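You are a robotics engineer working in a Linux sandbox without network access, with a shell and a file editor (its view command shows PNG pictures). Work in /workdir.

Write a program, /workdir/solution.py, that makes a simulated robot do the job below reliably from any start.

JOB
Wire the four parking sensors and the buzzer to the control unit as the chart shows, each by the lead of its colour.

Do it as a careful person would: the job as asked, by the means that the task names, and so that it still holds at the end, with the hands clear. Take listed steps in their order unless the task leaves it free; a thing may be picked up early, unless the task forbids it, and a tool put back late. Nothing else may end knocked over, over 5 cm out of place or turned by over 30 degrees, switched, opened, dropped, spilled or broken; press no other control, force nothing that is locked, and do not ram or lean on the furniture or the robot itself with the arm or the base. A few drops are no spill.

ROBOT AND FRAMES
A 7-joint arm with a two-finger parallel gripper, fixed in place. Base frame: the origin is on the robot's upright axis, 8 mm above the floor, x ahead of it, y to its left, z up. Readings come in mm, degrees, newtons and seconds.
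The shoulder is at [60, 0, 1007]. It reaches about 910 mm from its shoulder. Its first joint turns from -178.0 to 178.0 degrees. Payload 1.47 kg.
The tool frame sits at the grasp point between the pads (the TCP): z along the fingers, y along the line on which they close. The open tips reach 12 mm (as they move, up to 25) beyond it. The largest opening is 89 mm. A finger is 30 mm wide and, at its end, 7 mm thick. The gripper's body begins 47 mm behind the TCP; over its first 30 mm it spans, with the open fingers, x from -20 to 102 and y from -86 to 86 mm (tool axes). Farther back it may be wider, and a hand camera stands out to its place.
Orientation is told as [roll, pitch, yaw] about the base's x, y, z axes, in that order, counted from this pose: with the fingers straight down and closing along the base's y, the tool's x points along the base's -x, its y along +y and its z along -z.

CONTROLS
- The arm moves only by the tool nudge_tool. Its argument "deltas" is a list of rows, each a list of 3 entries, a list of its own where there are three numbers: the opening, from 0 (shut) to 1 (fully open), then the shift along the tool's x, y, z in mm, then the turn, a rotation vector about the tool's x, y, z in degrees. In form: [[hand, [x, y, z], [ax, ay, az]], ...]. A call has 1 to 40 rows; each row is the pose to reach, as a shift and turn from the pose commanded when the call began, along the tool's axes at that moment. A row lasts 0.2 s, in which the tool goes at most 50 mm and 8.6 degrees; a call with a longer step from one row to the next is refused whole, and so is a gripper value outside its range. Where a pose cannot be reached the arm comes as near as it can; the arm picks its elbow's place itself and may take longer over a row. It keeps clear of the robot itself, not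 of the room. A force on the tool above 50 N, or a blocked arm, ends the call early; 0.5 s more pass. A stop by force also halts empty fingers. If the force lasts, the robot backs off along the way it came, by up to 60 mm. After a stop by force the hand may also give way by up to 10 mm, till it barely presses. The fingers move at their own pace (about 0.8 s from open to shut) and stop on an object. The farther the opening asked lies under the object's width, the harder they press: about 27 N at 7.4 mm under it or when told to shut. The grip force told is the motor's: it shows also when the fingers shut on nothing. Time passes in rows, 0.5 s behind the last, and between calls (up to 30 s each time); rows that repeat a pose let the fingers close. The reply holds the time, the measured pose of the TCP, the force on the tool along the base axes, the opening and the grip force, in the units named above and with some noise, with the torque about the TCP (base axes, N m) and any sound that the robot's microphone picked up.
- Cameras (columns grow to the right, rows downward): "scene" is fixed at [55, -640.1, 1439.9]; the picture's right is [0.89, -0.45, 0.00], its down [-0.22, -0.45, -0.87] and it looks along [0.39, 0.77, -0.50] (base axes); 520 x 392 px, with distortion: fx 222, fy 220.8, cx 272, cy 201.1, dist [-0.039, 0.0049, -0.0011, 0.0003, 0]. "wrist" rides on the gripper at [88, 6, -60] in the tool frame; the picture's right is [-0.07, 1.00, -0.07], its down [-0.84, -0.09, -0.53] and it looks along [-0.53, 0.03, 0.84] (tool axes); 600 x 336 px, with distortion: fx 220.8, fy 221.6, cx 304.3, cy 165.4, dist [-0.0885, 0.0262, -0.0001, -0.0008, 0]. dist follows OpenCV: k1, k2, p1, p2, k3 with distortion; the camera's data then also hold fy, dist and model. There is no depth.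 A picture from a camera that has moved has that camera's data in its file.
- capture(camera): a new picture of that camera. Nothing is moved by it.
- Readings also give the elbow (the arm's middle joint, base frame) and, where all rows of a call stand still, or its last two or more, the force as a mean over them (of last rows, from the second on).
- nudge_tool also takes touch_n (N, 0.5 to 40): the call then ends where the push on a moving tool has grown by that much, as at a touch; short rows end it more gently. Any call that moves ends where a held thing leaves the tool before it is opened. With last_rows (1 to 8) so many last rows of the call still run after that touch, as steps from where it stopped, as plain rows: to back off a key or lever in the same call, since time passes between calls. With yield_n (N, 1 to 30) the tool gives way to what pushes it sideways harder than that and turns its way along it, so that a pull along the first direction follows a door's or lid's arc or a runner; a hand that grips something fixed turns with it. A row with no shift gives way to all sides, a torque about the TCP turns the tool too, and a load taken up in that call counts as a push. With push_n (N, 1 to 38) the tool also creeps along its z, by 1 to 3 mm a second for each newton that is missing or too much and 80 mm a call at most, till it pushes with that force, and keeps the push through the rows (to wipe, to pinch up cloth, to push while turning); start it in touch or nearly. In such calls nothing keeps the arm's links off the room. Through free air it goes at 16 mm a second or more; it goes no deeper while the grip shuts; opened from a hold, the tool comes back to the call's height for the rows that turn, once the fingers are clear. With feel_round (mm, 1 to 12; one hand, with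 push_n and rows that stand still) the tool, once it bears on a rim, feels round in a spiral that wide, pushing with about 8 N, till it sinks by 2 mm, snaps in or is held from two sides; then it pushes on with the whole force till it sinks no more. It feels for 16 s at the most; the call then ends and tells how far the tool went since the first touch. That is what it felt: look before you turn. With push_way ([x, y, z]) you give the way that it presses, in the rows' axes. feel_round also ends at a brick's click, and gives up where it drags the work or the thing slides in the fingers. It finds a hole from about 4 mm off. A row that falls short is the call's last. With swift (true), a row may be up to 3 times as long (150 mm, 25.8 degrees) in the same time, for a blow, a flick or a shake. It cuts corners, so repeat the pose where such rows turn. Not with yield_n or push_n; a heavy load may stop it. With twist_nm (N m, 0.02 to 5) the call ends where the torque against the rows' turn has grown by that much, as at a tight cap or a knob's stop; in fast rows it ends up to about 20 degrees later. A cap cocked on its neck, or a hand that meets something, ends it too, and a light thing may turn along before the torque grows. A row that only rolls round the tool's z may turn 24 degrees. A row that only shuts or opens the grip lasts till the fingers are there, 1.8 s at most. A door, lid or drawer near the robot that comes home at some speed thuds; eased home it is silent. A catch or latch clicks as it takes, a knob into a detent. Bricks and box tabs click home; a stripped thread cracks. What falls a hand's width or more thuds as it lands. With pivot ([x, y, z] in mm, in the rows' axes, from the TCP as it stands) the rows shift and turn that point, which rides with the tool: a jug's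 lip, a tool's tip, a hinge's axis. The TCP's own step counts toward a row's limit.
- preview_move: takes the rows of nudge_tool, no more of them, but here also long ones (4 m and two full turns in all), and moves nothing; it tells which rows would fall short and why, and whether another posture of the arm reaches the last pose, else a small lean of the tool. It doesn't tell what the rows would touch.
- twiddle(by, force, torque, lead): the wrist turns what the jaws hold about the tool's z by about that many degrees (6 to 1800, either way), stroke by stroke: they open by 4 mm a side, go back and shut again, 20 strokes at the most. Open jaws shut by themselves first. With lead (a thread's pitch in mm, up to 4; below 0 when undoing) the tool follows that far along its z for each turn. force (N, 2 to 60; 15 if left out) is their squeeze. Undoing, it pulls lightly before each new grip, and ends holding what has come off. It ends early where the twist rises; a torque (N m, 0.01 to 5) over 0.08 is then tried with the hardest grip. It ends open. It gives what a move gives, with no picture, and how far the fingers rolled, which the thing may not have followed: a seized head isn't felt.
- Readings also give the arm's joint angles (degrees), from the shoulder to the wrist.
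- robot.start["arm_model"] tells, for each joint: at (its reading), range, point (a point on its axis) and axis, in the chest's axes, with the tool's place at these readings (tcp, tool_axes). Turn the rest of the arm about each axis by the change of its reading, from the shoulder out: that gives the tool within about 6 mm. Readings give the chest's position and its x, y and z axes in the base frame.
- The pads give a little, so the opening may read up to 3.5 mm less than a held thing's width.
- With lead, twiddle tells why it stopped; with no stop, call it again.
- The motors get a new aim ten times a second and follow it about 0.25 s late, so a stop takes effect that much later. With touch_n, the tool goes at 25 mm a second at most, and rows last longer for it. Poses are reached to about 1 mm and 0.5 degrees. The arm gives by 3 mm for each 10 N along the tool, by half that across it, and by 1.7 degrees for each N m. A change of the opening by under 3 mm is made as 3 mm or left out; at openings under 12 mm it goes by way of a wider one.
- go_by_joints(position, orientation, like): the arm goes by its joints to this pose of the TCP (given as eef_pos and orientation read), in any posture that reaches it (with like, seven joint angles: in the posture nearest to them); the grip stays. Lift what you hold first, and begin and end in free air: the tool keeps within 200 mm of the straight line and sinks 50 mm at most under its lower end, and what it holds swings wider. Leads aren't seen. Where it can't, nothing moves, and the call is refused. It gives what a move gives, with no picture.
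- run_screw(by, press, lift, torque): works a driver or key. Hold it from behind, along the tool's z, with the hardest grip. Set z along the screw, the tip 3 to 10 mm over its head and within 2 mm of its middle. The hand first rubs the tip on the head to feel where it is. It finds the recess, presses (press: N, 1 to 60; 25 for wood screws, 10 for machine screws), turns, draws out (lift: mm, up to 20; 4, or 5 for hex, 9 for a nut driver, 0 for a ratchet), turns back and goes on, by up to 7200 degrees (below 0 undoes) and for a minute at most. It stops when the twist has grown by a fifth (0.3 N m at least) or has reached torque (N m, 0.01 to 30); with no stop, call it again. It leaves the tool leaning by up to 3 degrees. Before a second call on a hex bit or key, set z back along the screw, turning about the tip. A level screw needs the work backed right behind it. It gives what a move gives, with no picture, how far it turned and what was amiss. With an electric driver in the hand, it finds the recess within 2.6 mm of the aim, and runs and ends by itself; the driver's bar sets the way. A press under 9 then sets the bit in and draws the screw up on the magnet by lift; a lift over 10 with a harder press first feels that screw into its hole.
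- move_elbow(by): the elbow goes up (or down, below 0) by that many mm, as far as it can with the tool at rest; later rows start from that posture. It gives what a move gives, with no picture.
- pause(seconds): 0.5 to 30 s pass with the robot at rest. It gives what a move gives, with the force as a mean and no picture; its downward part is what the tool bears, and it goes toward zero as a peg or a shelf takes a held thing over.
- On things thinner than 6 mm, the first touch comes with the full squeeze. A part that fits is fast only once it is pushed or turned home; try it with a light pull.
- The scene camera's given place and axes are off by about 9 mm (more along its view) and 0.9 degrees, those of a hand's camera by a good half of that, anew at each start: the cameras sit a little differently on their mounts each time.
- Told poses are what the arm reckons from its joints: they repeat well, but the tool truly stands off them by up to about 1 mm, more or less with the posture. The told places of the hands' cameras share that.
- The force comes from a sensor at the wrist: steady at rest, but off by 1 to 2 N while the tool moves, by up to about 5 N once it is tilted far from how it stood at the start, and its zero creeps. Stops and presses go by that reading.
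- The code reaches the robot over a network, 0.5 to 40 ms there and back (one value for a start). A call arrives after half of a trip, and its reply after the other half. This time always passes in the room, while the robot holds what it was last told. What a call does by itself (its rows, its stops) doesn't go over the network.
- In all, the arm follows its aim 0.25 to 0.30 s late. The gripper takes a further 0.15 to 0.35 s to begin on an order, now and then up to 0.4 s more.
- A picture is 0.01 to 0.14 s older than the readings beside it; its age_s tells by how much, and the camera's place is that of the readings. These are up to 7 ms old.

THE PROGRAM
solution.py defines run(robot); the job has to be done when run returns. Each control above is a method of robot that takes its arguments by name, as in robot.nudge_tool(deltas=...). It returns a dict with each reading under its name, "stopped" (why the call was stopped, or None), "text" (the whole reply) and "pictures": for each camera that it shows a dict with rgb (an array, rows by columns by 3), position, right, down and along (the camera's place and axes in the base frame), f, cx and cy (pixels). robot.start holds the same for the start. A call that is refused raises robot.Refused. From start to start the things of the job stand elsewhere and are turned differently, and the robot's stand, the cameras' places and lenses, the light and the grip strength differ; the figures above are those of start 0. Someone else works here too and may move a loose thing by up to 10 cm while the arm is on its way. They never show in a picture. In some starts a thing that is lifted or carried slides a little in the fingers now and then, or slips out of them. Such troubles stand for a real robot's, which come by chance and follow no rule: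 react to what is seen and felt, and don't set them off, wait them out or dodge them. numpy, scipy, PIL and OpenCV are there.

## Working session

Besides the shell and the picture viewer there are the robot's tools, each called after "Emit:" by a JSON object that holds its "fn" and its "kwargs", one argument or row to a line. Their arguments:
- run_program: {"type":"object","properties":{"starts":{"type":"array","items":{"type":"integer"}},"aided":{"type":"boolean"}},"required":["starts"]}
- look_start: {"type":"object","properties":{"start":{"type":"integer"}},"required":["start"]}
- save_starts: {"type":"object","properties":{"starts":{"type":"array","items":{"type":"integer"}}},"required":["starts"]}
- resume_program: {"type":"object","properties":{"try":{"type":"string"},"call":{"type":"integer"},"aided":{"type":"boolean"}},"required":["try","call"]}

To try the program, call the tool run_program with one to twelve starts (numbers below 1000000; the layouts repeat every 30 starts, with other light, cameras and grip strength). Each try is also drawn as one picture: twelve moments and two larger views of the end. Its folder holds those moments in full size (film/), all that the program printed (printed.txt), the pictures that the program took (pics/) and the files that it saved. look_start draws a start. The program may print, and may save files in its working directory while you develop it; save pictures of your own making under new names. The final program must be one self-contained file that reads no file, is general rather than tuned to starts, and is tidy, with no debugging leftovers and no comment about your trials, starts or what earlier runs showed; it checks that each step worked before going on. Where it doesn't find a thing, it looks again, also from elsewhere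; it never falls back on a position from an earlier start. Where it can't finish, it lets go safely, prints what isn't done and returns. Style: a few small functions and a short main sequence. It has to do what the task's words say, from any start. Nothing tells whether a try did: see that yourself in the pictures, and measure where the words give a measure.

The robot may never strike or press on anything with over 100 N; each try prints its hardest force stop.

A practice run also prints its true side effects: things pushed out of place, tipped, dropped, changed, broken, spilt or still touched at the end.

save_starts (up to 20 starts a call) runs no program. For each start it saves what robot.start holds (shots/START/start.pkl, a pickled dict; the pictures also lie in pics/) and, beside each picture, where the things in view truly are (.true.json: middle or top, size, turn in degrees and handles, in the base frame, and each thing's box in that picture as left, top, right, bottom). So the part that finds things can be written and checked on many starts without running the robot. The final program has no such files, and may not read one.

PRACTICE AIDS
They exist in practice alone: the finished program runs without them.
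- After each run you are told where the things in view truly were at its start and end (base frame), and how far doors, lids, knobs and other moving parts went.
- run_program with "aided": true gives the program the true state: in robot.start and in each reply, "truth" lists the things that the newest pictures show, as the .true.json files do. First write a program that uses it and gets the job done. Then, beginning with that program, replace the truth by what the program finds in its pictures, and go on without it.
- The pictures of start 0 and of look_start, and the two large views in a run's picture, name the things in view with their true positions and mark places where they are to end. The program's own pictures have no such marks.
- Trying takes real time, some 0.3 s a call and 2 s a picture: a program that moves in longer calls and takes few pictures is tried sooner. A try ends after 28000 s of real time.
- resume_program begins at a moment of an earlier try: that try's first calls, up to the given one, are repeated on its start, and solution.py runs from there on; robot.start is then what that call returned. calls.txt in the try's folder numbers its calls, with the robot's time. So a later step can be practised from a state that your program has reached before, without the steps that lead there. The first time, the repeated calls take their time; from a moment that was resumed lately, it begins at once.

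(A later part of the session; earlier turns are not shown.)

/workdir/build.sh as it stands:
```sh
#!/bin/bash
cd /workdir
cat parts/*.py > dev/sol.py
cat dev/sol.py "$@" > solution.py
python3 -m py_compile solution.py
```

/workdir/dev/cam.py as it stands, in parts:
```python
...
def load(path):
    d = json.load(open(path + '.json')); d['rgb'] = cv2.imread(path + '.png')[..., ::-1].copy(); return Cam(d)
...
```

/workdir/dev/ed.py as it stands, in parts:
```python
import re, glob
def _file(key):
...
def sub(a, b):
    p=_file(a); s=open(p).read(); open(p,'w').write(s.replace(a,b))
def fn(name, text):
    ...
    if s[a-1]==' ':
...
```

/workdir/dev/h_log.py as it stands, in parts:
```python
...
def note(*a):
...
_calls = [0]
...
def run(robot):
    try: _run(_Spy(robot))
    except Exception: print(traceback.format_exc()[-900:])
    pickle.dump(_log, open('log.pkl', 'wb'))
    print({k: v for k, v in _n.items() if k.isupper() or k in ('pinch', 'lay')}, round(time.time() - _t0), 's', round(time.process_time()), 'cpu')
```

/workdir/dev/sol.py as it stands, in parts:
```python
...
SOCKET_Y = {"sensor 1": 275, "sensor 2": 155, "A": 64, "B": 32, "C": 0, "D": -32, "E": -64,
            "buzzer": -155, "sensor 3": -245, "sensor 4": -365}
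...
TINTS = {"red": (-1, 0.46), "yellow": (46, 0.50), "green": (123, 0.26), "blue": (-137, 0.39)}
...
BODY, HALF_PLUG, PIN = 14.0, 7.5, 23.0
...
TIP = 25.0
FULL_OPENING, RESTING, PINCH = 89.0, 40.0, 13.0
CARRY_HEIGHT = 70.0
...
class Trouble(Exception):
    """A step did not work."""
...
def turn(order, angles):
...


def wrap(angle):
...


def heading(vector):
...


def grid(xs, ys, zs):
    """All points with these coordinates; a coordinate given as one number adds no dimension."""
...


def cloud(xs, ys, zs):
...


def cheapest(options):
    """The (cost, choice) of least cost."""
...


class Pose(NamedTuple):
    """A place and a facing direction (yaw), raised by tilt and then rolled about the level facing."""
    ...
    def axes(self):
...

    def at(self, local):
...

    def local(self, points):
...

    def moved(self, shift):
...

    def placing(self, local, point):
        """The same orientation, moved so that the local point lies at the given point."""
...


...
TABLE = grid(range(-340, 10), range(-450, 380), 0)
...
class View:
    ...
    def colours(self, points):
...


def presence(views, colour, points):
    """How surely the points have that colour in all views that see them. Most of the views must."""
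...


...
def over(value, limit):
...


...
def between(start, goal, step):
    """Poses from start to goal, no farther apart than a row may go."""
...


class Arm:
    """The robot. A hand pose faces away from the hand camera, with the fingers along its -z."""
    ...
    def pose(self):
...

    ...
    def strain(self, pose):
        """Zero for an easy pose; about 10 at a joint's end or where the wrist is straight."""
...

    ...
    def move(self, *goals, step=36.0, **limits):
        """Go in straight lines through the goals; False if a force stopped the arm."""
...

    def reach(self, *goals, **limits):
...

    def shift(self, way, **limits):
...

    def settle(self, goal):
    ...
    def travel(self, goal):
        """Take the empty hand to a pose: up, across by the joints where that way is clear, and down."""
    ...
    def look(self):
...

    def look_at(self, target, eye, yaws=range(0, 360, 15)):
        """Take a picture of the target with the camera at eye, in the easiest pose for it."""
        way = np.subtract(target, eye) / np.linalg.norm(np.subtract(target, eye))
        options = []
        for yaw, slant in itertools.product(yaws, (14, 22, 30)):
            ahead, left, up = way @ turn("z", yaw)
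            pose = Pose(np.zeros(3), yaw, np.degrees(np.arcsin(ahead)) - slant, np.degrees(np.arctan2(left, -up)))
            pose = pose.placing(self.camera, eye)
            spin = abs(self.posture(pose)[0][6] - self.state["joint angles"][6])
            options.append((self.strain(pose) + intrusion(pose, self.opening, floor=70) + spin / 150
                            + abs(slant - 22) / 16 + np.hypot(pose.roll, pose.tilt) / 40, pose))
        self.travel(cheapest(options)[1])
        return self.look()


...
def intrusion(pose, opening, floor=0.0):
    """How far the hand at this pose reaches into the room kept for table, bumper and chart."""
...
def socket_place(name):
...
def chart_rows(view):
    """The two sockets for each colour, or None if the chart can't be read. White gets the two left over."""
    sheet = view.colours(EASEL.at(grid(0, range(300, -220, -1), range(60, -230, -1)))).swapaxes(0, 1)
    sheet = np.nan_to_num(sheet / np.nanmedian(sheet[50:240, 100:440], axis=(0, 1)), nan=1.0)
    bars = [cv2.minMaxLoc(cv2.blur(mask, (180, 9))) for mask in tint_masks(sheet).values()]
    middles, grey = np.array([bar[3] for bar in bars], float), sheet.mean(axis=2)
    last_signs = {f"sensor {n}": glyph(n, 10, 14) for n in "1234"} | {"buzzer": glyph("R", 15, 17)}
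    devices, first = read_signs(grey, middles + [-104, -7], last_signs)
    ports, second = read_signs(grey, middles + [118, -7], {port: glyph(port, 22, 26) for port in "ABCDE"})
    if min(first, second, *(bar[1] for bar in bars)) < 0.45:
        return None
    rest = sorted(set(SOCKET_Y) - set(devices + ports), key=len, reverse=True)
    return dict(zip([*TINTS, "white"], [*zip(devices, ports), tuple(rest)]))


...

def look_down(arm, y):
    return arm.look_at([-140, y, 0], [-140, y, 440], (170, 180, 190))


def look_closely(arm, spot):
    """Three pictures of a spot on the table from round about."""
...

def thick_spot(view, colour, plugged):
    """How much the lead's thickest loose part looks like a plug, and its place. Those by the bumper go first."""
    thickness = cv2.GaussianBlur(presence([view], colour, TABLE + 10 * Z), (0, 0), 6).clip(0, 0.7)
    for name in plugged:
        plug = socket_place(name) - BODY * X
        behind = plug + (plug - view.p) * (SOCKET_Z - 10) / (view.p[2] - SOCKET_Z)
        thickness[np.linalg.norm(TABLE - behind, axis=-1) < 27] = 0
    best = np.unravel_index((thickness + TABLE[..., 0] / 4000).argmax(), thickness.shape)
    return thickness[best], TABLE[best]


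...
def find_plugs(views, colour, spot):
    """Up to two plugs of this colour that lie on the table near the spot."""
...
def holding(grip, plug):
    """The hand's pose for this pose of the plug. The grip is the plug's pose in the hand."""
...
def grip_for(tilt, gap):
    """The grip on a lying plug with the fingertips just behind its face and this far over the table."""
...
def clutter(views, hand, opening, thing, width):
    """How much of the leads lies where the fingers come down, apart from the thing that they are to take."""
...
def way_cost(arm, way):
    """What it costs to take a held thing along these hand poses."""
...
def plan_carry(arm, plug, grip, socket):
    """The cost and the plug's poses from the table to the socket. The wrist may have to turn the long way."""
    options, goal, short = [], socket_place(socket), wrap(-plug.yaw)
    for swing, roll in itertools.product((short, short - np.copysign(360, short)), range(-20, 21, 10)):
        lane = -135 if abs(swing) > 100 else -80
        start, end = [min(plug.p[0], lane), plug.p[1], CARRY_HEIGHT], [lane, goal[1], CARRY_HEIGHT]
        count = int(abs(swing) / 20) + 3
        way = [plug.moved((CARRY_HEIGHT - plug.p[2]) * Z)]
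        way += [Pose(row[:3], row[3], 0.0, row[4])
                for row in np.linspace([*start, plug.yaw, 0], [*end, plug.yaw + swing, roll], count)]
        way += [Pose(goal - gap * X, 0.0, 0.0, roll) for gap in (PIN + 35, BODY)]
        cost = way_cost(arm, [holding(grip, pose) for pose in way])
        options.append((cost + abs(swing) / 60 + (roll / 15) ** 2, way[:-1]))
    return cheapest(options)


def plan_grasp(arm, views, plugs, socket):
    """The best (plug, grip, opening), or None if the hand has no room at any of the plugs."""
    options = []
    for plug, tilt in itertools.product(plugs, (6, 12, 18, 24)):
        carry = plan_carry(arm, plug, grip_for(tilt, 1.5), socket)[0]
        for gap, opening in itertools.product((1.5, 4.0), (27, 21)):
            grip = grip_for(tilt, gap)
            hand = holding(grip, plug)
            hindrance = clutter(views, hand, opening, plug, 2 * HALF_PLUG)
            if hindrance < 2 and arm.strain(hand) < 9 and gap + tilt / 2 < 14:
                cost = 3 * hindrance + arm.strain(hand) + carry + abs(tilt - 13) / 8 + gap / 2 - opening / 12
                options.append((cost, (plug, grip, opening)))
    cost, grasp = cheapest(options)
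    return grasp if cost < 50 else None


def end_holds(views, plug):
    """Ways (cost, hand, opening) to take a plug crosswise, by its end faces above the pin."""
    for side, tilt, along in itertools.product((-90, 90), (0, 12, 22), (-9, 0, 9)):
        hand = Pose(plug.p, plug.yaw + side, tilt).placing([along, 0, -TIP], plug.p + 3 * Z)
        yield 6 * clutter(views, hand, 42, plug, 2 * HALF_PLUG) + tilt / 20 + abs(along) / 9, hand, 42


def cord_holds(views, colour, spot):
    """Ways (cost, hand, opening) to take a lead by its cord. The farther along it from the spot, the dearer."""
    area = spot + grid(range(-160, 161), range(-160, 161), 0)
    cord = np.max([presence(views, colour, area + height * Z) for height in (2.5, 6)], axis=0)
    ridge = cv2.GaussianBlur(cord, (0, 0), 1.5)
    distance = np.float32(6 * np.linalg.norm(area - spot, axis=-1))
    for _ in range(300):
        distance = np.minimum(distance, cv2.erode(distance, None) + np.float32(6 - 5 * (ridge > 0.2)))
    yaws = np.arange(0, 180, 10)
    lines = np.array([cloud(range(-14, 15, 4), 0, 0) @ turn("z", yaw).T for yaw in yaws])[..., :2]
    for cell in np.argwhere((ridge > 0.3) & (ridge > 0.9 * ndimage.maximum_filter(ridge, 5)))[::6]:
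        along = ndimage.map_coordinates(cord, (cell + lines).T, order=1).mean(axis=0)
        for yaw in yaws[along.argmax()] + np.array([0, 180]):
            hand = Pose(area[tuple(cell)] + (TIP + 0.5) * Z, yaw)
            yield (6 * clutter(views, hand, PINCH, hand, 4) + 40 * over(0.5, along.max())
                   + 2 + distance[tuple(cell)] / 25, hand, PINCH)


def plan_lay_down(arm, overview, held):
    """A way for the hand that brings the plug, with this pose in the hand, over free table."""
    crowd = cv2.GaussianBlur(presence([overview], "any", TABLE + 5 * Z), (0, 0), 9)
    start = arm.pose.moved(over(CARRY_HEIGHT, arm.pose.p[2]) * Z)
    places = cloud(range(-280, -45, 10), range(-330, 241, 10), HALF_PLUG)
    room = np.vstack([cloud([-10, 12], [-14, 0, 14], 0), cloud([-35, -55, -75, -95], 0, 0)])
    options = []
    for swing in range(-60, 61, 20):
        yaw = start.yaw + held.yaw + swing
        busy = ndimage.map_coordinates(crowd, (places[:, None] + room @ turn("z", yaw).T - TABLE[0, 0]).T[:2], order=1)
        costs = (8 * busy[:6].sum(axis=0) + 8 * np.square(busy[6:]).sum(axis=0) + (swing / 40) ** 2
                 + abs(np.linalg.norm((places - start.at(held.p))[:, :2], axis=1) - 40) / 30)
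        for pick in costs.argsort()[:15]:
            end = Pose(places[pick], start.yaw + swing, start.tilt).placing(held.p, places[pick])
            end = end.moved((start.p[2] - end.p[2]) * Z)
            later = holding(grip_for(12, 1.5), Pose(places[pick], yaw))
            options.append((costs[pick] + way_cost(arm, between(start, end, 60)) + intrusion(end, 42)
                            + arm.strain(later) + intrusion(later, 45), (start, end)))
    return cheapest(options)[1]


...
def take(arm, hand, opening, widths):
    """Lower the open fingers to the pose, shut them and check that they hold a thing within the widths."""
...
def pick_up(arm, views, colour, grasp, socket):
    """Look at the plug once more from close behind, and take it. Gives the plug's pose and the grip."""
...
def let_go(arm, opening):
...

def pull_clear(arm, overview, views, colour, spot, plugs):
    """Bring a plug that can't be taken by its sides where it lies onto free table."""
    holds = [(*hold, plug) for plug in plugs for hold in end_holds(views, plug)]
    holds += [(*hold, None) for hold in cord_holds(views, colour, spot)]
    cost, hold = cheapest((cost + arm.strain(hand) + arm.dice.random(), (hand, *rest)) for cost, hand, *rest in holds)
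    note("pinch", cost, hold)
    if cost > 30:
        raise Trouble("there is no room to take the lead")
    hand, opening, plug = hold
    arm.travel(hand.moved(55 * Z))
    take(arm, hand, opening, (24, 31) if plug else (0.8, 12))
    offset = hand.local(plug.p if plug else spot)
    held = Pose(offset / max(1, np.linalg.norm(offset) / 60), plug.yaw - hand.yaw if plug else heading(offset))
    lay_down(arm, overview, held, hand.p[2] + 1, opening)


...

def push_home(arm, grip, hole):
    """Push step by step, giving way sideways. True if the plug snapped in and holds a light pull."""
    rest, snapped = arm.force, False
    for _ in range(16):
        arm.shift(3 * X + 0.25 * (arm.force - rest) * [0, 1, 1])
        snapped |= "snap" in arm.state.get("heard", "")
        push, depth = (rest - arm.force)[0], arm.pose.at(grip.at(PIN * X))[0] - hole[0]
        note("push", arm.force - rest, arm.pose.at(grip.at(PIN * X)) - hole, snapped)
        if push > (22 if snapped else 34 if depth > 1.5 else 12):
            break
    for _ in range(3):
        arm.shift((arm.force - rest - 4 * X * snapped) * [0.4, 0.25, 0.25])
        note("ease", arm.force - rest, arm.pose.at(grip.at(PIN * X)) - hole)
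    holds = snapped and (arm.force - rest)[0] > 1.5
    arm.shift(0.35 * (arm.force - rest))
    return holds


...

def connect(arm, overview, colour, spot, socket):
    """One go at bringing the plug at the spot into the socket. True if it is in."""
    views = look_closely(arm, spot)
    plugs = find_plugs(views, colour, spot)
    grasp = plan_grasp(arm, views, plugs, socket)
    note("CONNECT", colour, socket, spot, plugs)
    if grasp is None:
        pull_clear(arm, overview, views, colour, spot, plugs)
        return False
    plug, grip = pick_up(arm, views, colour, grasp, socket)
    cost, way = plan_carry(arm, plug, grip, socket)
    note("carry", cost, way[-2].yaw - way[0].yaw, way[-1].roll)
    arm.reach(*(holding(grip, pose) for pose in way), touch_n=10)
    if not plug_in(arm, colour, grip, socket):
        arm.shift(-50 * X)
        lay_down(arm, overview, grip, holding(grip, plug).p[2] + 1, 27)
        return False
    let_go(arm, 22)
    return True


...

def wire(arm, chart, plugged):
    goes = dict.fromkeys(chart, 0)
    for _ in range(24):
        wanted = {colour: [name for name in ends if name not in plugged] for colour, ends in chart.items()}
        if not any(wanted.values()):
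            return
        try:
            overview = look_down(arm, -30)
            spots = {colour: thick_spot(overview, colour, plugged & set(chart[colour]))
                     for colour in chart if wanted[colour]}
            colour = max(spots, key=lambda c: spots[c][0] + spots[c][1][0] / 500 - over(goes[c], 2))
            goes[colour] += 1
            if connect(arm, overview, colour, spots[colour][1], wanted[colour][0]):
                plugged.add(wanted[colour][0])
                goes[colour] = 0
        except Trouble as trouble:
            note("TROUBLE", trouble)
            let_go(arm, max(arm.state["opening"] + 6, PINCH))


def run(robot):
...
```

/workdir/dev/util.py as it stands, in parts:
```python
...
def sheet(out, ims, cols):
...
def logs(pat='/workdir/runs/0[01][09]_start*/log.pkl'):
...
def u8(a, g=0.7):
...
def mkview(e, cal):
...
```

View /workdir/v/a.png

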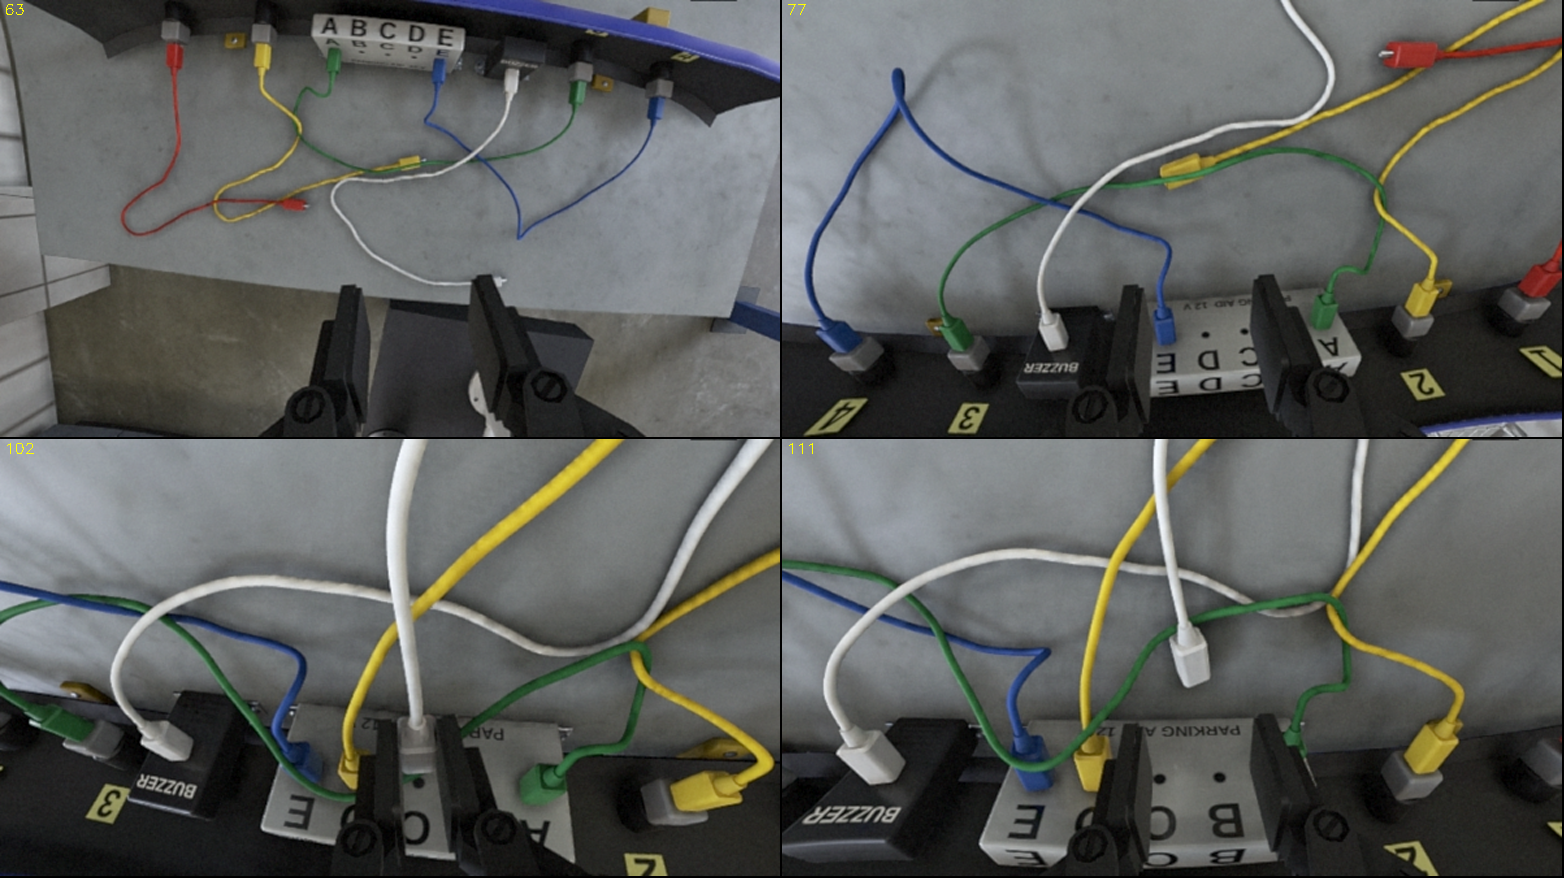

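```bash
cd /workdir/dev; python3 - <<'E'
from util import *
import sol
L=logs(); cal=pickle.load(open('cal.pkl','rb')); ims=[]
for s in L:
    es=[e for e in L[s] if e.get('tag')=='over'] or [e for e in L[s] if e.get('tag')=='front']
    if not es: print('none',s); continue
    v=mkview(es[0],cal[s])
    im=u8(v.colours(sol.grid(np.arange(30,-345,-1.6),np.arange(380,-450,-1.6),7))[...,::-1],.8).copy(); cv2.putText(im,str(s),(4,14),0,.5,(0,255,255)); ims.append(im)
sheet('/workdir/v/a.png',ims,3); print(len(ims))
E
```

```text
15
```

View /workdir/v/a.png

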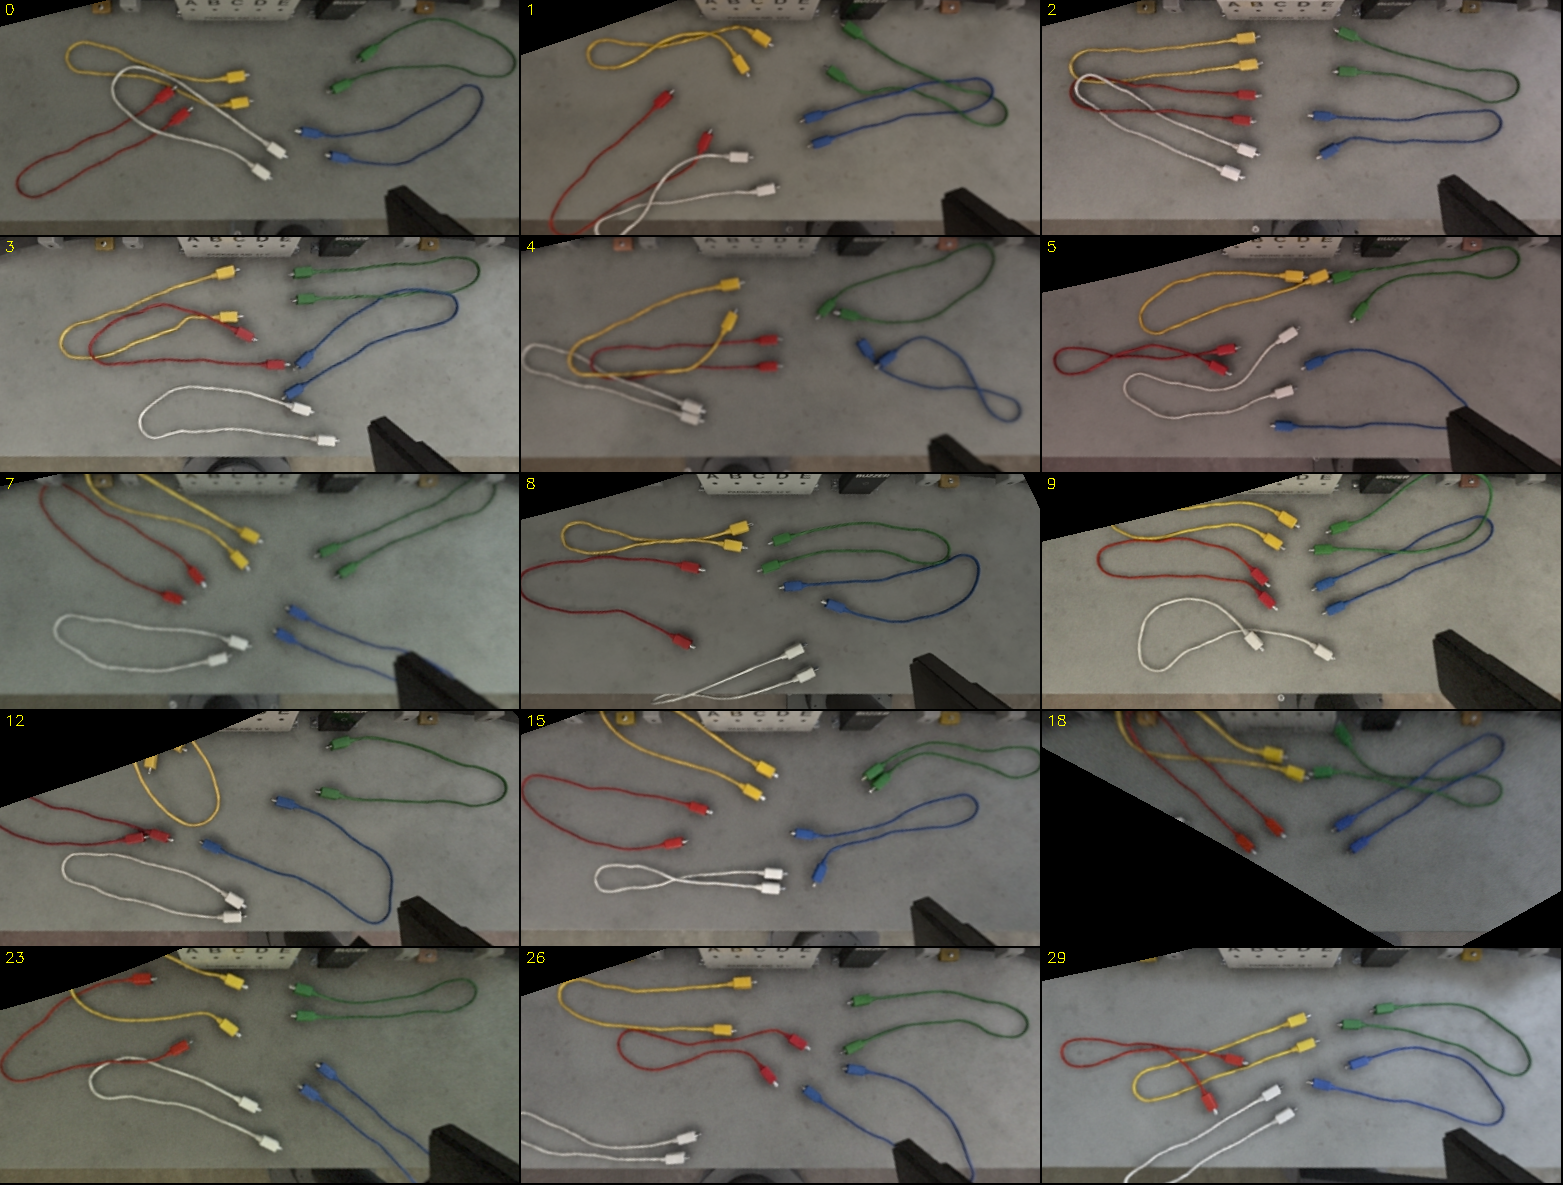

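```bash
cd /workdir/dev
python3 - <<'E'
from ed import *
sub("def look_at(self, target, eye, yaws=range(0, 360, 15)):","def look_at(self, target, eye, yaws=range(0, 360, 15), slants=(14, 22, 30)):")
sub("itertools.product(yaws, (14, 22, 30))","itertools.product(yaws, slants)")
fn('look_down','''
def look_down(arm):
    """Two pictures of the whole table, each time from slightly other places."""
    eyes = np.array([[-130, 65, 440], [-130, -135, 440]]) + arm.dice.uniform(-15, 15, 3)
    return [arm.look_at([-145, eye[1], 0], eye, (170, 180, 190), [17])
            for eye in sorted(eyes, key=lambda eye: abs(eye[1] - arm.pose.p[1]))]
''')
fn('thick_spot','''
def loose_ends(views, colour, count, taken):
    """The places of the lead's thickest parts, apart from those in the taken sockets."""
    space = TABLE[::2, ::2, None] + np.outer([12, 30, 48, 66], Z)
    thickness = cv2.GaussianBlur(presence(views, colour, space), (0, 0), 3) - space[..., 2] / 600
    if colour == "white":
        thickness[space[..., 0] > -8 - 0.4 * space[..., 2]] = 0
    ends = [socket_place(name) - PIN * X for name in taken]
    for _ in range(count):
        for end in ends:
            thickness[np.linalg.norm((space - end) * [1, 1, 0.5], axis=-1) < 27] = 0
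        note("end", colour, thickness.max(), space.reshape(-1, 3)[thickness.argmax()])
        if thickness.max() > 0.1:
            ends.append(space.reshape(-1, 3)[thickness.argmax()])
    return [end * [1, 1, 0] for end in ends[len(taken):]]


def seated(views, colour, socket):
    """How surely the views show a plug of this colour at the socket."""
    return presence(views, colour, socket_place(socket) + cloud(range(-26, -5, 2), range(-4, 5, 2), 6)).mean()
''')
fn('end_holds','''
def end_holds(views, plug):
    """Ways (cost, hand, opening, held) to take a plug crosswise, by its end faces above the pin."""
    for side, tilt, along in itertools.product((-90, 90), (0, 12, 22), (-9, 0, 9)):
        hand = Pose(plug.p, plug.yaw + side, tilt).placing([along, 0, -TIP], plug.p + 3 * Z)
        cost = 6 * clutter(views, hand, 42, plug, 2 * HALF_PLUG) + tilt / 20 + abs(along) / 9
        yield cost, hand, 42, Pose(hand.local(plug.p), -side)
''')
fn('cord_holds','''
def cord_holds(views, colour, spot):
    """Ways (cost, hand, opening, held) to take a lead by its cord, best near its end at the spot."""
    area = spot + grid(range(-180, 181), range(-180, 181), 0)
    cord = np.max([presence(views, colour, area + height * Z) for height in range(3, 46, 7)], axis=0)
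    ridge = cv2.GaussianBlur(cord, (0, 0), 1.5)
    length = np.float32(4 * np.linalg.norm(area - spot, axis=-1))
    for shape in (cv2.MORPH_CROSS, cv2.MORPH_RECT) * 170:
        nearby = cv2.erode(length, cv2.getStructuringElement(shape, (3, 3)))
        length = np.minimum(length, nearby + np.float32(4 - 3 * (ridge > 0.15)))
    yaws = np.arange(0, 180, 10)
    lines = np.array([cloud(range(-14, 15, 4), 0, 0) @ turn("z", yaw).T for yaw in yaws])[..., :2]
    for cell in np.argwhere((ridge > 0.3) & (ridge > 0.9 * ndimage.maximum_filter(ridge, 5)) & (length > 36))[::6]:
        along = ndimage.map_coordinates(cord, (cell + lines).T, order=1).mean(axis=0)
        behind, ahead = ndimage.map_coordinates(length, (cell + lines[along.argmax(), [2, -3]]).T, order=1)
        for back in (0, 180):
            hand = Pose(area[tuple(cell)] + (TIP + 0.5) * Z, yaws[along.argmax()] + 180 * (ahead > behind) + back)
            cost = 6 * clutter(views, hand, PINCH, hand, 4) + 40 * over(0.5, along.max()) + length[tuple(cell)] / 25
            yield cost + 2, hand, PINCH, Pose(length[tuple(cell)] * turn("z", back) @ X, back)
''')
fn('plan_lay_down','''
def plan_lay_down(arm, overview, held, spot):
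    """A way for the hand that brings the plug from the spot to free table. Held is its pose in the hand.

    A plug that hangs on a length of cord can only be pulled, and ends pointing where it came from.
    """
    crowd = cv2.GaussianBlur(np.max([presence([view], "any", TABLE + 8 * Z) for view in overview], axis=0), (0, 0), 9)
    start = arm.pose.moved(over(CARRY_HEIGHT, arm.pose.p[2]) * Z)
    places = cloud(range(-280, -65, 10), range(-330, 241, 10), HALF_PLUG)
    room = np.vstack([cloud([-10, 12], [-14, 0, 14], 0), cloud([-35, -55, -75, -95], 0, 0)])
    options = []
    for swing in range(-80, 81, 20):
        yaw = start.yaw + held.yaw + swing
        busy = ndimage.map_coordinates(crowd, (places[:, None] + room @ turn("z", yaw).T - TABLE[0, 0]).T[:2], order=1)
        costs = (8 * busy[:6].sum(axis=0) + 8 * np.square(busy[6:]).sum(axis=0) + (swing / 45) ** 2
                 + abs(np.linalg.norm((spot - places)[:, :2], axis=1) - 60) / 30 + over(places[:, 0], -110) / 30
                 + over(abs(held.p[0]), 30) / 30 * (wrap(heading(spot - places) - yaw) / 35) ** 2)
        for pick in costs.argsort()[:15]:
            end = Pose(places[pick], start.yaw + swing, start.tilt).placing(held.p, places[pick])
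            end = end.moved((start.p[2] - end.p[2]) * Z)
            later = holding(grip_for(12, 1.5), Pose(places[pick], yaw))
            options.append((costs[pick] + way_cost(arm, between(start, end, 60)) + intrusion(end, 42)
                            + over(-320, end.p[0]) / 10 + arm.strain(later) + intrusion(later, 45), (start, end)))
    return cheapest(options)[1]


def plan_next(overview, chart, plugged, setbacks):
    """The (colour, spot, socket) whose cord will come to lie over the fewest loose plugs."""
    ends = [(colour, spot) for colour, sockets in chart.items() if sockets - plugged
            for spot in loose_ends(overview, colour, len(sockets - plugged), sockets & plugged)]
    options = []
    for colour, spot in ends:
        middle = np.average(TABLE[::3, ::3].reshape(-1, 3), axis=0,
                            weights=presence(overview, colour, TABLE[::3, ::3] + 4 * Z).ravel() + 1e-6)
        for socket in sorted(chart[colour] - plugged):
            bend = socket_place(socket) - 110 * X
            cord = np.vstack([np.linspace(socket_place(socket), bend), np.linspace(bend, middle)])
            gaps = [np.linalg.norm((cord - other)[:, :2], axis=1).min() for _, other in ends if other is not spot]
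            cover = np.exp(-np.square(gaps) / 60 ** 2).sum()
            options.append((cover + over(setbacks[colour], 1) / 2 - spot[0] / 250, (colour, spot, socket)))
    return cheapest(options)[1]
''')
sub("return dict(zip([*TINTS, \"white\"], [*zip(devices, ports), tuple(rest)]))","return dict(zip([*TINTS, \"white\"], [*map(set, zip(devices, ports)), set(SOCKET_Y) - {*devices, *ports}]))")
sub("    rest = sorted(set(SOCKET_Y) - set(devices + ports), key=len, reverse=True)\n","")
fn('lay_down','''
def lay_down(arm, overview, held, spot, height, opening):
    """Put what the hand holds on a free part of the table, with the hand at this height."""
    start, end = plan_lay_down(arm, overview, held, spot)
    note("lay", end, end.at(held.p))
    arm.reach(start, end, touch_n=10)
    arm.shift((height - end.p[2]) * Z, step=5, touch_n=4)
    let_go(arm, opening)
''')
fn('pull_clear','''
def break_off(arm):
    """Free the hand after a step that went wrong. What it still holds is lowered first."""
    if arm.opening == 0 and arm.state["opening"] > 0.8:
        arm.shift(-over(arm.pose.p[0], -75) * X, touch_n=8)
        arm.shift(-over(arm.pose.p[2], TIP + 8) * Z, step=5, touch_n=4)
    let_go(arm, max(arm.state["opening"] + 6, PINCH))


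def pull_clear(arm, overview, views, colour, spot, plugs):
    """Bring a plug that can't be taken by its sides where it lies onto free table."""
    holds = itertools.chain(cord_holds(views, colour, spot), *(end_holds(views, plug) for plug in plugs))
    cost, hold = cheapest((cost + arm.strain(hand) + arm.dice.random(), (hand, *rest)) for cost, hand, *rest in holds)
    note("pinch", cost, hold)
    if cost > 30:
        raise Trouble("there is no room to take the lead")
    hand, opening, held = hold
    arm.travel(hand.moved(55 * Z))
    take(arm, hand, opening, (0.8, 12) if opening == PINCH else (24, 31))
    lay_down(arm, overview, held, spot, hand.p[2] + 1, opening)
''')
fn('line_up','')
fn('push_home','''
def push_home(arm, grip):
    """Push step by step, giving way sideways, and ease off. True if the plug snapped in and holds a light pull."""
    rest, aim, snapped = arm.force, arm.pose.p, False
    for _ in range(14):
        step = 3.5 * X + 0.25 * (arm.force - rest) * [0, 1, 1]
        aim = aim + step
        arm.shift(step)
        snapped |= "snap" in arm.state.get("heard", "")
        push, depth = (rest - arm.force)[0], arm.pose.at(grip.at(PIN * X))[0]
        note("push", arm.force - rest, arm.pose.at(grip.at(PIN * X)), snapped)
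        if push > (20 if snapped else 32 if depth > 1.5 else 12) or depth > 13:
            break
    arm.shift(arm.pose.p - aim - 1.5 * X, step=5)
    note("ease", arm.force - rest, arm.pose.at(grip.at(PIN * X)))
    return snapped and "pop" not in arm.state.get("heard", "")
''')
fn('plug_in','''
def plug_in(arm, grip, socket):
    """Lower the held plug before the socket and push it in, feeling round the hole where it misses."""
    above = arm.pose
    for y, z in ((0, 0), (0, 3), (0, -3), (0, 6), (2.5, 0), (-2.5, 0), (0, -6)):
        before = holding(grip, Pose(socket_place(socket) + [-PIN - 5, y, z], 0.0, 0.0, above.roll))
        arm.settle(before)
        if push_home(arm, grip):
            return True
        note("MISS")
        arm.move(before, step=5)
    arm.reach(above, touch_n=10)
    return False
''')
sub('''        way += [Pose(goal - gap * X, 0.0, 0.0, roll) for gap in (PIN + 35, BODY)]
''','''        way += [Pose(place, 0.0, 0.0, roll) for place in (np.array([-PIN - 6, *end[1:]]), goal - BODY * X)]
''')
fn('connect','''
def connect(arm, overview, colour, spot, socket):
    """One go at bringing the plug at the spot into the socket. True if it is in."""
    views = look_closely(arm, spot)
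    plugs = find_plugs(views, colour, spot)
    grasp = plan_grasp(arm, views, plugs, socket)
    note("CONNECT", colour, socket, spot, plugs)
    if grasp is None:
        pull_clear(arm, overview, views, colour, spot, plugs)
        return False
    plug, grip = pick_up(arm, views, colour, grasp, socket)
    cost, way = plan_carry(arm, plug, grip, socket)
    note("carry", cost, way[-2].yaw - way[0].yaw, way[-1].roll)
    arm.reach(*(holding(grip, pose) for pose in way), touch_n=10)
    if not plug_in(arm, grip, socket):
        lay_down(arm, overview, grip, plug.p, holding(grip, plug).p[2] + 1, 27)
        return False
    let_go(arm, 22)
    return True
''')
fn('wire','''
def wire(arm, chart, plugged):
    setbacks = dict.fromkeys(chart, 0)
    for _ in range(20):
        try:
            overview = look_down(arm)
            note("seated", " ".join("%s%s=%.2f" % (name[-1], "*" * (name in plugged), seated(overview, colour, name)) for colour in chart for name in sorted(chart[colour])))
            if len(plugged) == len(SOCKET_Y):
                return
            job = plan_next(overview, chart, plugged, setbacks)
            if job:
                colour, _, socket = job
                setbacks[colour] += 1
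                if connect(arm, overview, *job):
                    plugged.add(socket)
                    setbacks[colour] = 0
        except Trouble as trouble:
            note("TROUBLE", trouble)
            break_off(arm)
''')
sub("    look_down(arm, -30)\n","")
E
cat >> h_log.py <<'E'

_plug_in = plug_in
def plug_in(arm, grip, socket):
    state = arm.state; arm.look()
    hand = arm.pose; plug = Pose(hand.at(grip.p), hand.yaw, hand.tilt + grip.tilt, hand.roll)
    near = [(np.linalg.norm(arm.frame.local(np.array(t['middle'])) - plug.p), t) for t in _things(arm.robot.truth) if 'middle' in t and 'plug' in t['name']]
    t = cheapest(near)[1]
    note('inhand', grip, plug.local(arm.frame.local(np.array(t['middle']))) if t else '')
    return _plug_in(arm, grip, socket)
def _things(t):
    return t or []
E
python3 - <<'E'
import pickle,glob
L=pickle.load(open(glob.glob('/workdir/runs/016_start29/log.pkl')[0],'rb'))
t=L[102]['truth']; print(type(t), str(t)[:1500])
E
```

```text
<class 'list'> [{'name': 'red lead', 'centre': [281.0, 550.0, 753.0], 'corners': [[221.0, 648.0, 745.0], [198.0, 623.0, 745.0], [289.0, 390.0, 750.0], [434.0, 551.0, 788.0]], 'top_z': 788.0}, {'name': 'red plug', 'centre': [291.0, 369.0, 750.0], 'size': [15.0, 15.0, 46.0], 'yaw': 87.0, 'tilt': 90, 'foot_top_z': [743.0, 758.0]}, {'name': 'red plug', 'centre': [455.0, 553.0, 788.0], 'size': [15.0, 15.0, 46.0], 'yaw': -57.0, 'tilt': 89, 'foot_top_z': [780.0, 796.0]}, {'name': 'yellow lead', 'centre': [358.0, 348.0, 759.0], 'corners': [[450.0, 432.0, 788.0], [256.0, 399.0, 750.0], [263.0, 362.0, 748.0], [468.0, 247.0, 788.0]], 'top_z': 788.0}, {'name': 'yellow plug', 'centre': [489.0, 249.0, 788.0], 'size': [15.0, 15.0, 46.0], 'yaw': -87.0, 'tilt': 90, 'foot_top_z': [780.0, 795.0]}, {'name': 'yellow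 plug', 'centre': [471.0, 435.0, 788.0], 'size': [15.0, 15.0, 46.0], 'yaw': 101.0, 'tilt': 90, 'foot_top_z': [780.0, 795.0]}, {'name': 'green lead', 'centre': [441.0, 222.0, 773.0], 'corners': [[409.0, 364.0, 750.0], [438.0, 52.0, 770.0], [488.0, 35.0, 787.0], [438.0, 375.0, 764.0]], 'top_z': 804.0}, {'name': 'green plug', 'centre': [510.0, 37.0, 787.0], 'size': [15.0, 15.0, 46.0], 'yaw': 89.0, 'tilt': 91, 'foot_top_z': [778.0, 797.0]}, {'name': 'green plug', 'centre': [480.0, 345.0, 787.0], 'size': [15.0, 15.0, 46.0], 'yaw': 22.0, 'tilt': 91, 'foot_top_z': [780.0, 795.0]}, {'name': 'blue lead', 'centre': [402.0, 66.0, 764.0], 'corners': [[471.0, 215.0, 788.0], [437.0, 223.0, 765.0], [426.0, -65.0, 7
```

```bash
cd /workdir/dev; python3 - <<'E'
s=open('h_log.py').read()
s=s.replace("'middle'","'centre'").replace("if t else '')","if t else '', t and 90 - t['tilt'])")
s=s.replace("    pickle.dump(_log,","    print('clock', round(_arm.state['clock']), 'calls', _calls[0])\n    pickle.dump(_log,")
open('h_log.py','w').write(s)
E
cd ..; ./build.sh dev/h_log.py; cd dev; cat > t17.py <<'E'
from util import *
import sol, types
from sol import *
sol.note=lambda *a: print(*a)
L=pickle.load(open('/workdir/runs/016_start29/log.pkl','rb'))
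V=lambda k: mkview(L[k],L[k]['cal'])
st=pickle.load(open('/workdir/shots/29/start.pkl','rb'))
arm=Arm(types.SimpleNamespace(start=st)); arm.frame=V(9).frame; arm.state=L[12]['state']
chart={'red':{'sensor 1','B'},'yellow':{'sensor 2','D'},'green':{'sensor 3','A'},'blue':{'sensor 4','E'},'white':{'buzzer','C'}}
t=time.time(); print(plan_next([V(9),V(9)],chart,set(),dict.fromkeys(chart,0)), time.time()-t)
views=[V(k) for k in (76,77,78)]; spot=np.array([-126.,-38,0])
t=time.time(); H=sorted(cord_holds(views,'yellow',spot),key=lambda h:h[0]); print(len(H),time.time()-t)
for h in H[:4]: print(h)
h=H[0]; arm.state=dict(arm.state,eef_pos=arm.frame.at(h[1].p),orientation=Rotation.from_matrix(arm.frame.axes@h[1].axes).as_euler('xyz',degrees=True))
t=time.time(); s,e=plan_lay_down(arm,[V(75)],h[3],spot); print(e,e.at(h[3].p),time.time()-t)
print(chart_rows(V(8)))
E
python3 t17.py
```

```text
end red 0.7973435020722639 [-214.  112.   12.]
end red 0.7778731166167383 [-148.   74.   12.]
end yellow 0.6391978092559452 [-86. -26.  12.]
end yellow 0.6157958495625919 [-126.  -38.   12.]
end green 0.7493318353485539 [ -92. -114.   12.]
end green 0.7189541137139318 [ -68. -164.   12.]
end blue 0.7800081271723692 [-188.  -66.   12.]
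end blue 0.7459566167786819 [-152. -124.   12.]
end white 0.7247882294654846 [-202.   14.   12.]
end white 0.6974410820007324 [-238.   -8.   12.]
('green', array([ -68., -164.,    0.]), 'sensor 3') 0.44548916816711426
182 0.6169817447662354
(np.float64(12.720000267028809), Pose(p=array([-136. ,  130. ,   25.5]), yaw=np.int64(140), tilt=0.0, roll=0.0), 13.0, Pose(p=array([268.,   0.,   0.]), yaw=0, tilt=0.0, roll=0.0))
(np.float64(12.720000267028809), Pose(p=array([-136. ,  130. ,   25.5]), yaw=np.int64(320), tilt=0.0, roll=0.0), 13.0, Pose(p=array([-2.68000000e+02,  3.28205342e-14,  0.00000000e+00]), yaw=180, tilt=0.0, roll=0.0))
(np.float64(12.760000228881836), Pose(p=array([-135. ,  131. ,   25.5]), yaw=np.int64(140), tilt=0.0, roll=0.0), 13.0, Pose(p=array([269.,   0.,   0.]), yaw=0, tilt=0.0, roll=0.0))
(np.float64(12.760000228881836), Pose(p=array([-135. ,  131. ,   25.5]), yaw=np.int64(320), tilt=0.0, roll=0.0), 13.0, Pose(p=array([-2.69000000e+02,  3.29429989e-14,  0.00000000e+00]), yaw=180, tilt=0.0, roll=0.0))
Pose(p=array([ -93.46228839, -393.92847781,   70.        ]), yaw=np.float64(100.0), tilt=np.float64(-0.0), roll=0.0) [-140. -130.   70.] 1.0795319080352783
{'red': {'B', 'sensor 1'}, 'yellow': {'D', 'sensor 2'}, 'green': {'A', 'sensor 3'}, 'blue': {'sensor 4', 'E'}, 'white': {'buzzer', 'C'}}
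```

```bash
cd /workdir/dev; cat > t18.py <<'E'
from util import *
import sol, types, sys
from sol import *
L=pickle.load(open(glob.glob('/workdir/runs/'+sys.argv[1]+'/log.pkl')[0],'rb')); k=int(sys.argv[2])
V=lambda k: mkview(L[k],L[k]['cal'])
n=[n for n in L[k]['notes'] if n[0]=='CONNECT'][0]; colour,spot=n[1],n[3]
views=[V(j) for j in (k-2,k-1,k)]
H=sorted(cord_holds(views,colour,spot),key=lambda h:h[0])
r=np.arange(180,-180,-.5); A=spot+grid(r,r,4)
a=u8(views[1].colours(A)[...,::-1],.8).copy()
b=np.dstack([np.max([presence(views,c,A+h*Z) for h in hs],axis=0) for c,hs in (('any',[0]),('any',range(-1,42,7)),(colour,range(-1,42,7)))]); b=(b*255).astype(np.uint8).copy()
last=[]
for c,h,_,held in H:
    p=tuple(((180-(h.p-spot)[1::-1])*2).astype(int))
    if all(np.hypot(p[0]-q[0],p[1]-q[1])>34 for q in last): last.append(p); cv2.putText(a,'%d'%c,p,0,.45,(255,0,255),1); cv2.circle(a,p,2,(0,0,0),-1)
sheet('/workdir/v/a.png',[a,b],2)
E
python3 t18.py 016_start29 78
```

```text
(no output)
```

View /workdir/v/a.png

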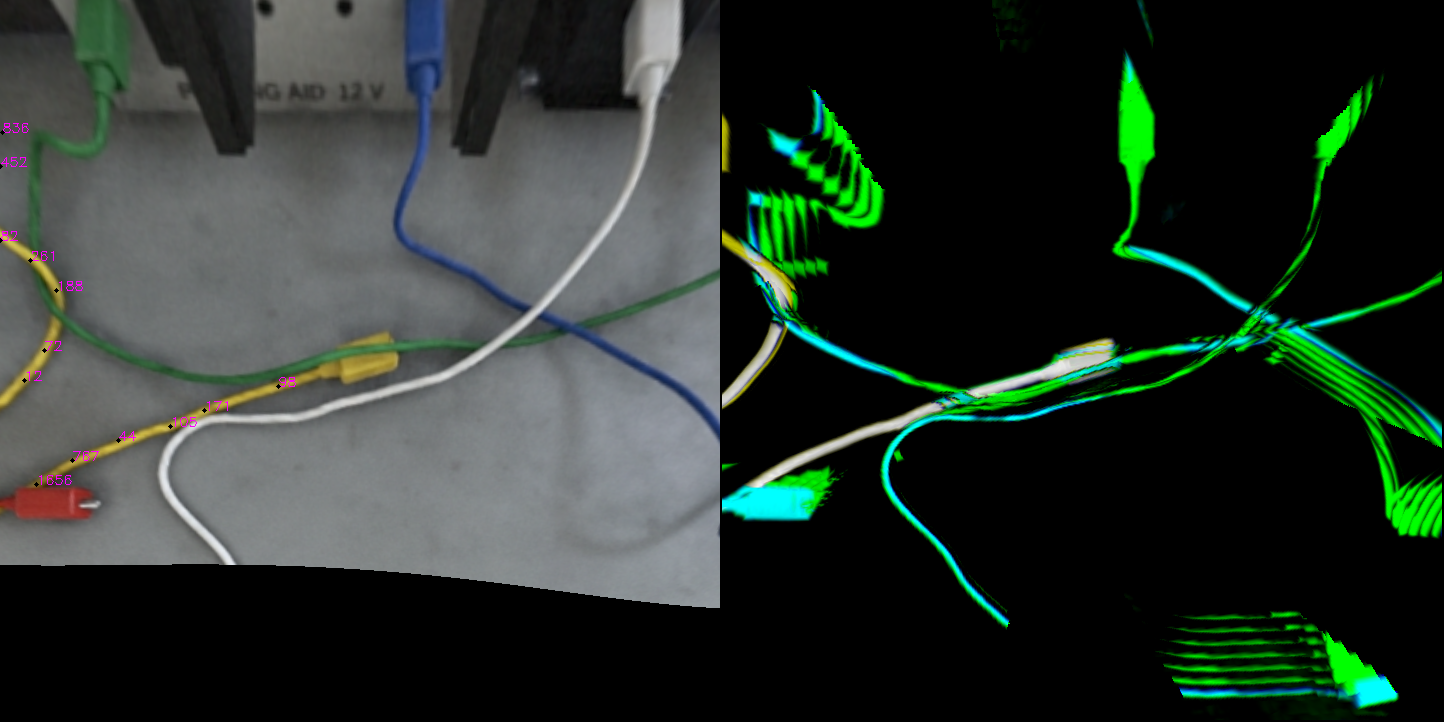

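```bash
cd /workdir/dev; python3 - <<'E'
from ed import *
fn('clutter','''
def finger_room(hand, opening):
    """Points that fill the room where the fingers come down and shut."""
    side = opening / 2
    return hand.at(np.vstack([
        cloud(range(-16, 17, 2), np.linspace(-side - 8, side + 8, 25), np.array([1, 4, 8, 12]) - TIP),
        cloud(range(-16, 17, 2), np.linspace(-side - 12, side + 12, 25), [-5, 5, 15])]))


def clutter(views, hand, opening, plug):
    """How much of the leads lies in the fingers' way, apart from the plug that they are to take."""
    points = finger_room(hand, opening)
    points = points[abs(plug.local(points)[:, 1]) > HALF_PLUG + 3.5]
    return over(presence(views, "any", points), 0.4).sum() + 2 * intrusion(hand, opening)
''')
sub("clutter(views, hand, opening, plug, 2 * HALF_PLUG)","clutter(views, hand, opening, plug)")
sub("cost = 6 * clutter(views, hand, 42, plug, 2 * HALF_PLUG) + tilt / 20 + abs(along) / 9","cost = 3 * np.sqrt(clutter(views, hand, 42, plug)) + tilt / 20 + abs(along) / 9")
fn('cord_holds','''
def cord_holds(views, colour, spot):
    """Ways (cost, hand, opening, held) to take a lead by its cord, best near its end at the spot."""
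    area = spot + grid(range(-180, 181), range(-180, 181), 0)
    cord = np.max([presence(views, colour, area + height * Z) - height / 200 for height in range(3, 46, 7)], axis=0)
    ridge = cv2.GaussianBlur(cord, (0, 0), 1.5)
    length = np.float32(8 * np.linalg.norm(area - spot, axis=-1))
    toll = np.float32(8 - 7 * (ndimage.maximum_filter(ridge, 9) > 0.2))
    for shape in (cv2.MORPH_CROSS, cv2.MORPH_RECT) * 170:
        length = np.minimum(length, cv2.erode(length, cv2.getStructuringElement(shape, (3, 3))) + toll)
    yaws = np.arange(0, 180, 10)
    lines = np.array([cloud(range(-14, 15, 4), 0, 0) @ turn("z", yaw).T for yaw in yaws])[..., :2]
    for cell in np.argwhere((ridge > 0.3) & (ridge > 0.9 * ndimage.maximum_filter(ridge, 7)) & (length > 36))[::6]:
        along = ndimage.map_coordinates(cord, (cell + lines).T, order=1).mean(axis=0)
        behind, ahead = ndimage.map_coordinates(length, (cell + lines[along.argmax(), [2, -3]]).T, order=1)
        hand = Pose(area[tuple(cell)] + (TIP + 0.5) * Z, yaws[along.argmax()] + 180 * (ahead > behind))
        room = finger_room(hand, PINCH)
        foreign = over(presence(views, "any", room) - presence(views, colour, room), 0.4).sum()
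        cost = 2 + 2.5 * np.sqrt(foreign) + 40 * over(0.5, along.max()) + length[tuple(cell)] / 25
        for back in (0, 180):
            yield cost, hand._replace(yaw=hand.yaw + back), PINCH, Pose(length[tuple(cell)] * turn("z", back) @ X, back)
''')
sub('''    cost, hold = cheapest((cost + arm.strain(hand) + arm.dice.random(), (hand, *rest)) for cost, hand, *rest in holds)
''','''    cost, hold = cheapest((cost + arm.strain(hand) + 10 * intrusion(hand, opening) + arm.dice.random(), (hand, opening, held))
                          for cost, hand, opening, held in holds)
''')
sub('''        costs = (8 * busy[:6].sum(axis=0) + 8 * np.square(busy[6:]).sum(axis=0) + (swing / 45) ** 2
''','''        shifts = (places - start._replace(yaw=start.yaw + swing).at(held.p)) * [1, 1, 0]
        costs = (8 * busy[:6].sum(axis=0) + 8 * np.square(busy[6:]).sum(axis=0) + (swing / 45) ** 2
                 + np.square(shifts / 120).sum(axis=1)
''')
sub('''            end = Pose(places[pick], start.yaw + swing, start.tilt).placing(held.p, places[pick])
            end = end.moved((start.p[2] - end.p[2]) * Z)
''','''            end = Pose(start.p + shifts[pick], start.yaw + swing, start.tilt)
''')
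E
cd ..; ./build.sh dev/h_log.py; cd dev; python3 t17.py | tail -7 | cut -c1-200
```

```text
166 0.5474421977996826
(np.float64(12.717601517380395), Pose(p=array([-166. ,   78. ,   25.5]), yaw=np.int64(290), tilt=0.0, roll=0.0), 13.0, Pose(p=array([116.,   0.,   0.]), yaw=0, tilt=0.0, roll=0.0))
(np.float64(12.717601517380395), Pose(p=array([-166. ,   78. ,   25.5]), yaw=np.int64(470), tilt=0.0, roll=0.0), 13.0, Pose(p=array([-1.16000000e+02,  1.42059029e-14,  0.00000000e+00]), yaw=180, tilt=
(np.float64(13.461814188952152), Pose(p=array([-165. ,   76. ,   25.5]), yaw=np.int64(290), tilt=0.0, roll=0.0), 13.0, Pose(p=array([114.,   0.,   0.]), yaw=0, tilt=0.0, roll=0.0))
(np.float64(13.461814188952152), Pose(p=array([-165. ,   76. ,   25.5]), yaw=np.int64(470), tilt=0.0, roll=0.0), 13.0, Pose(p=array([-1.14000000e+02,  1.39609735e-14,  0.00000000e+00]), yaw=180, tilt=
Pose(p=array([-254.56336272,   98.8611554 ,   70.        ]), yaw=np.float64(-50.000000000000014), tilt=np.float64(-0.0), roll=0.0) [-180.   10.   70.] 0.8976411819458008
{'red': {'sensor 1', 'B'}, 'yellow': {'sensor 2', 'D'}, 'green': {'A', 'sensor 3'}, 'blue': {'sensor 4', 'E'}, 'white': {'C', 'buzzer'}}
```

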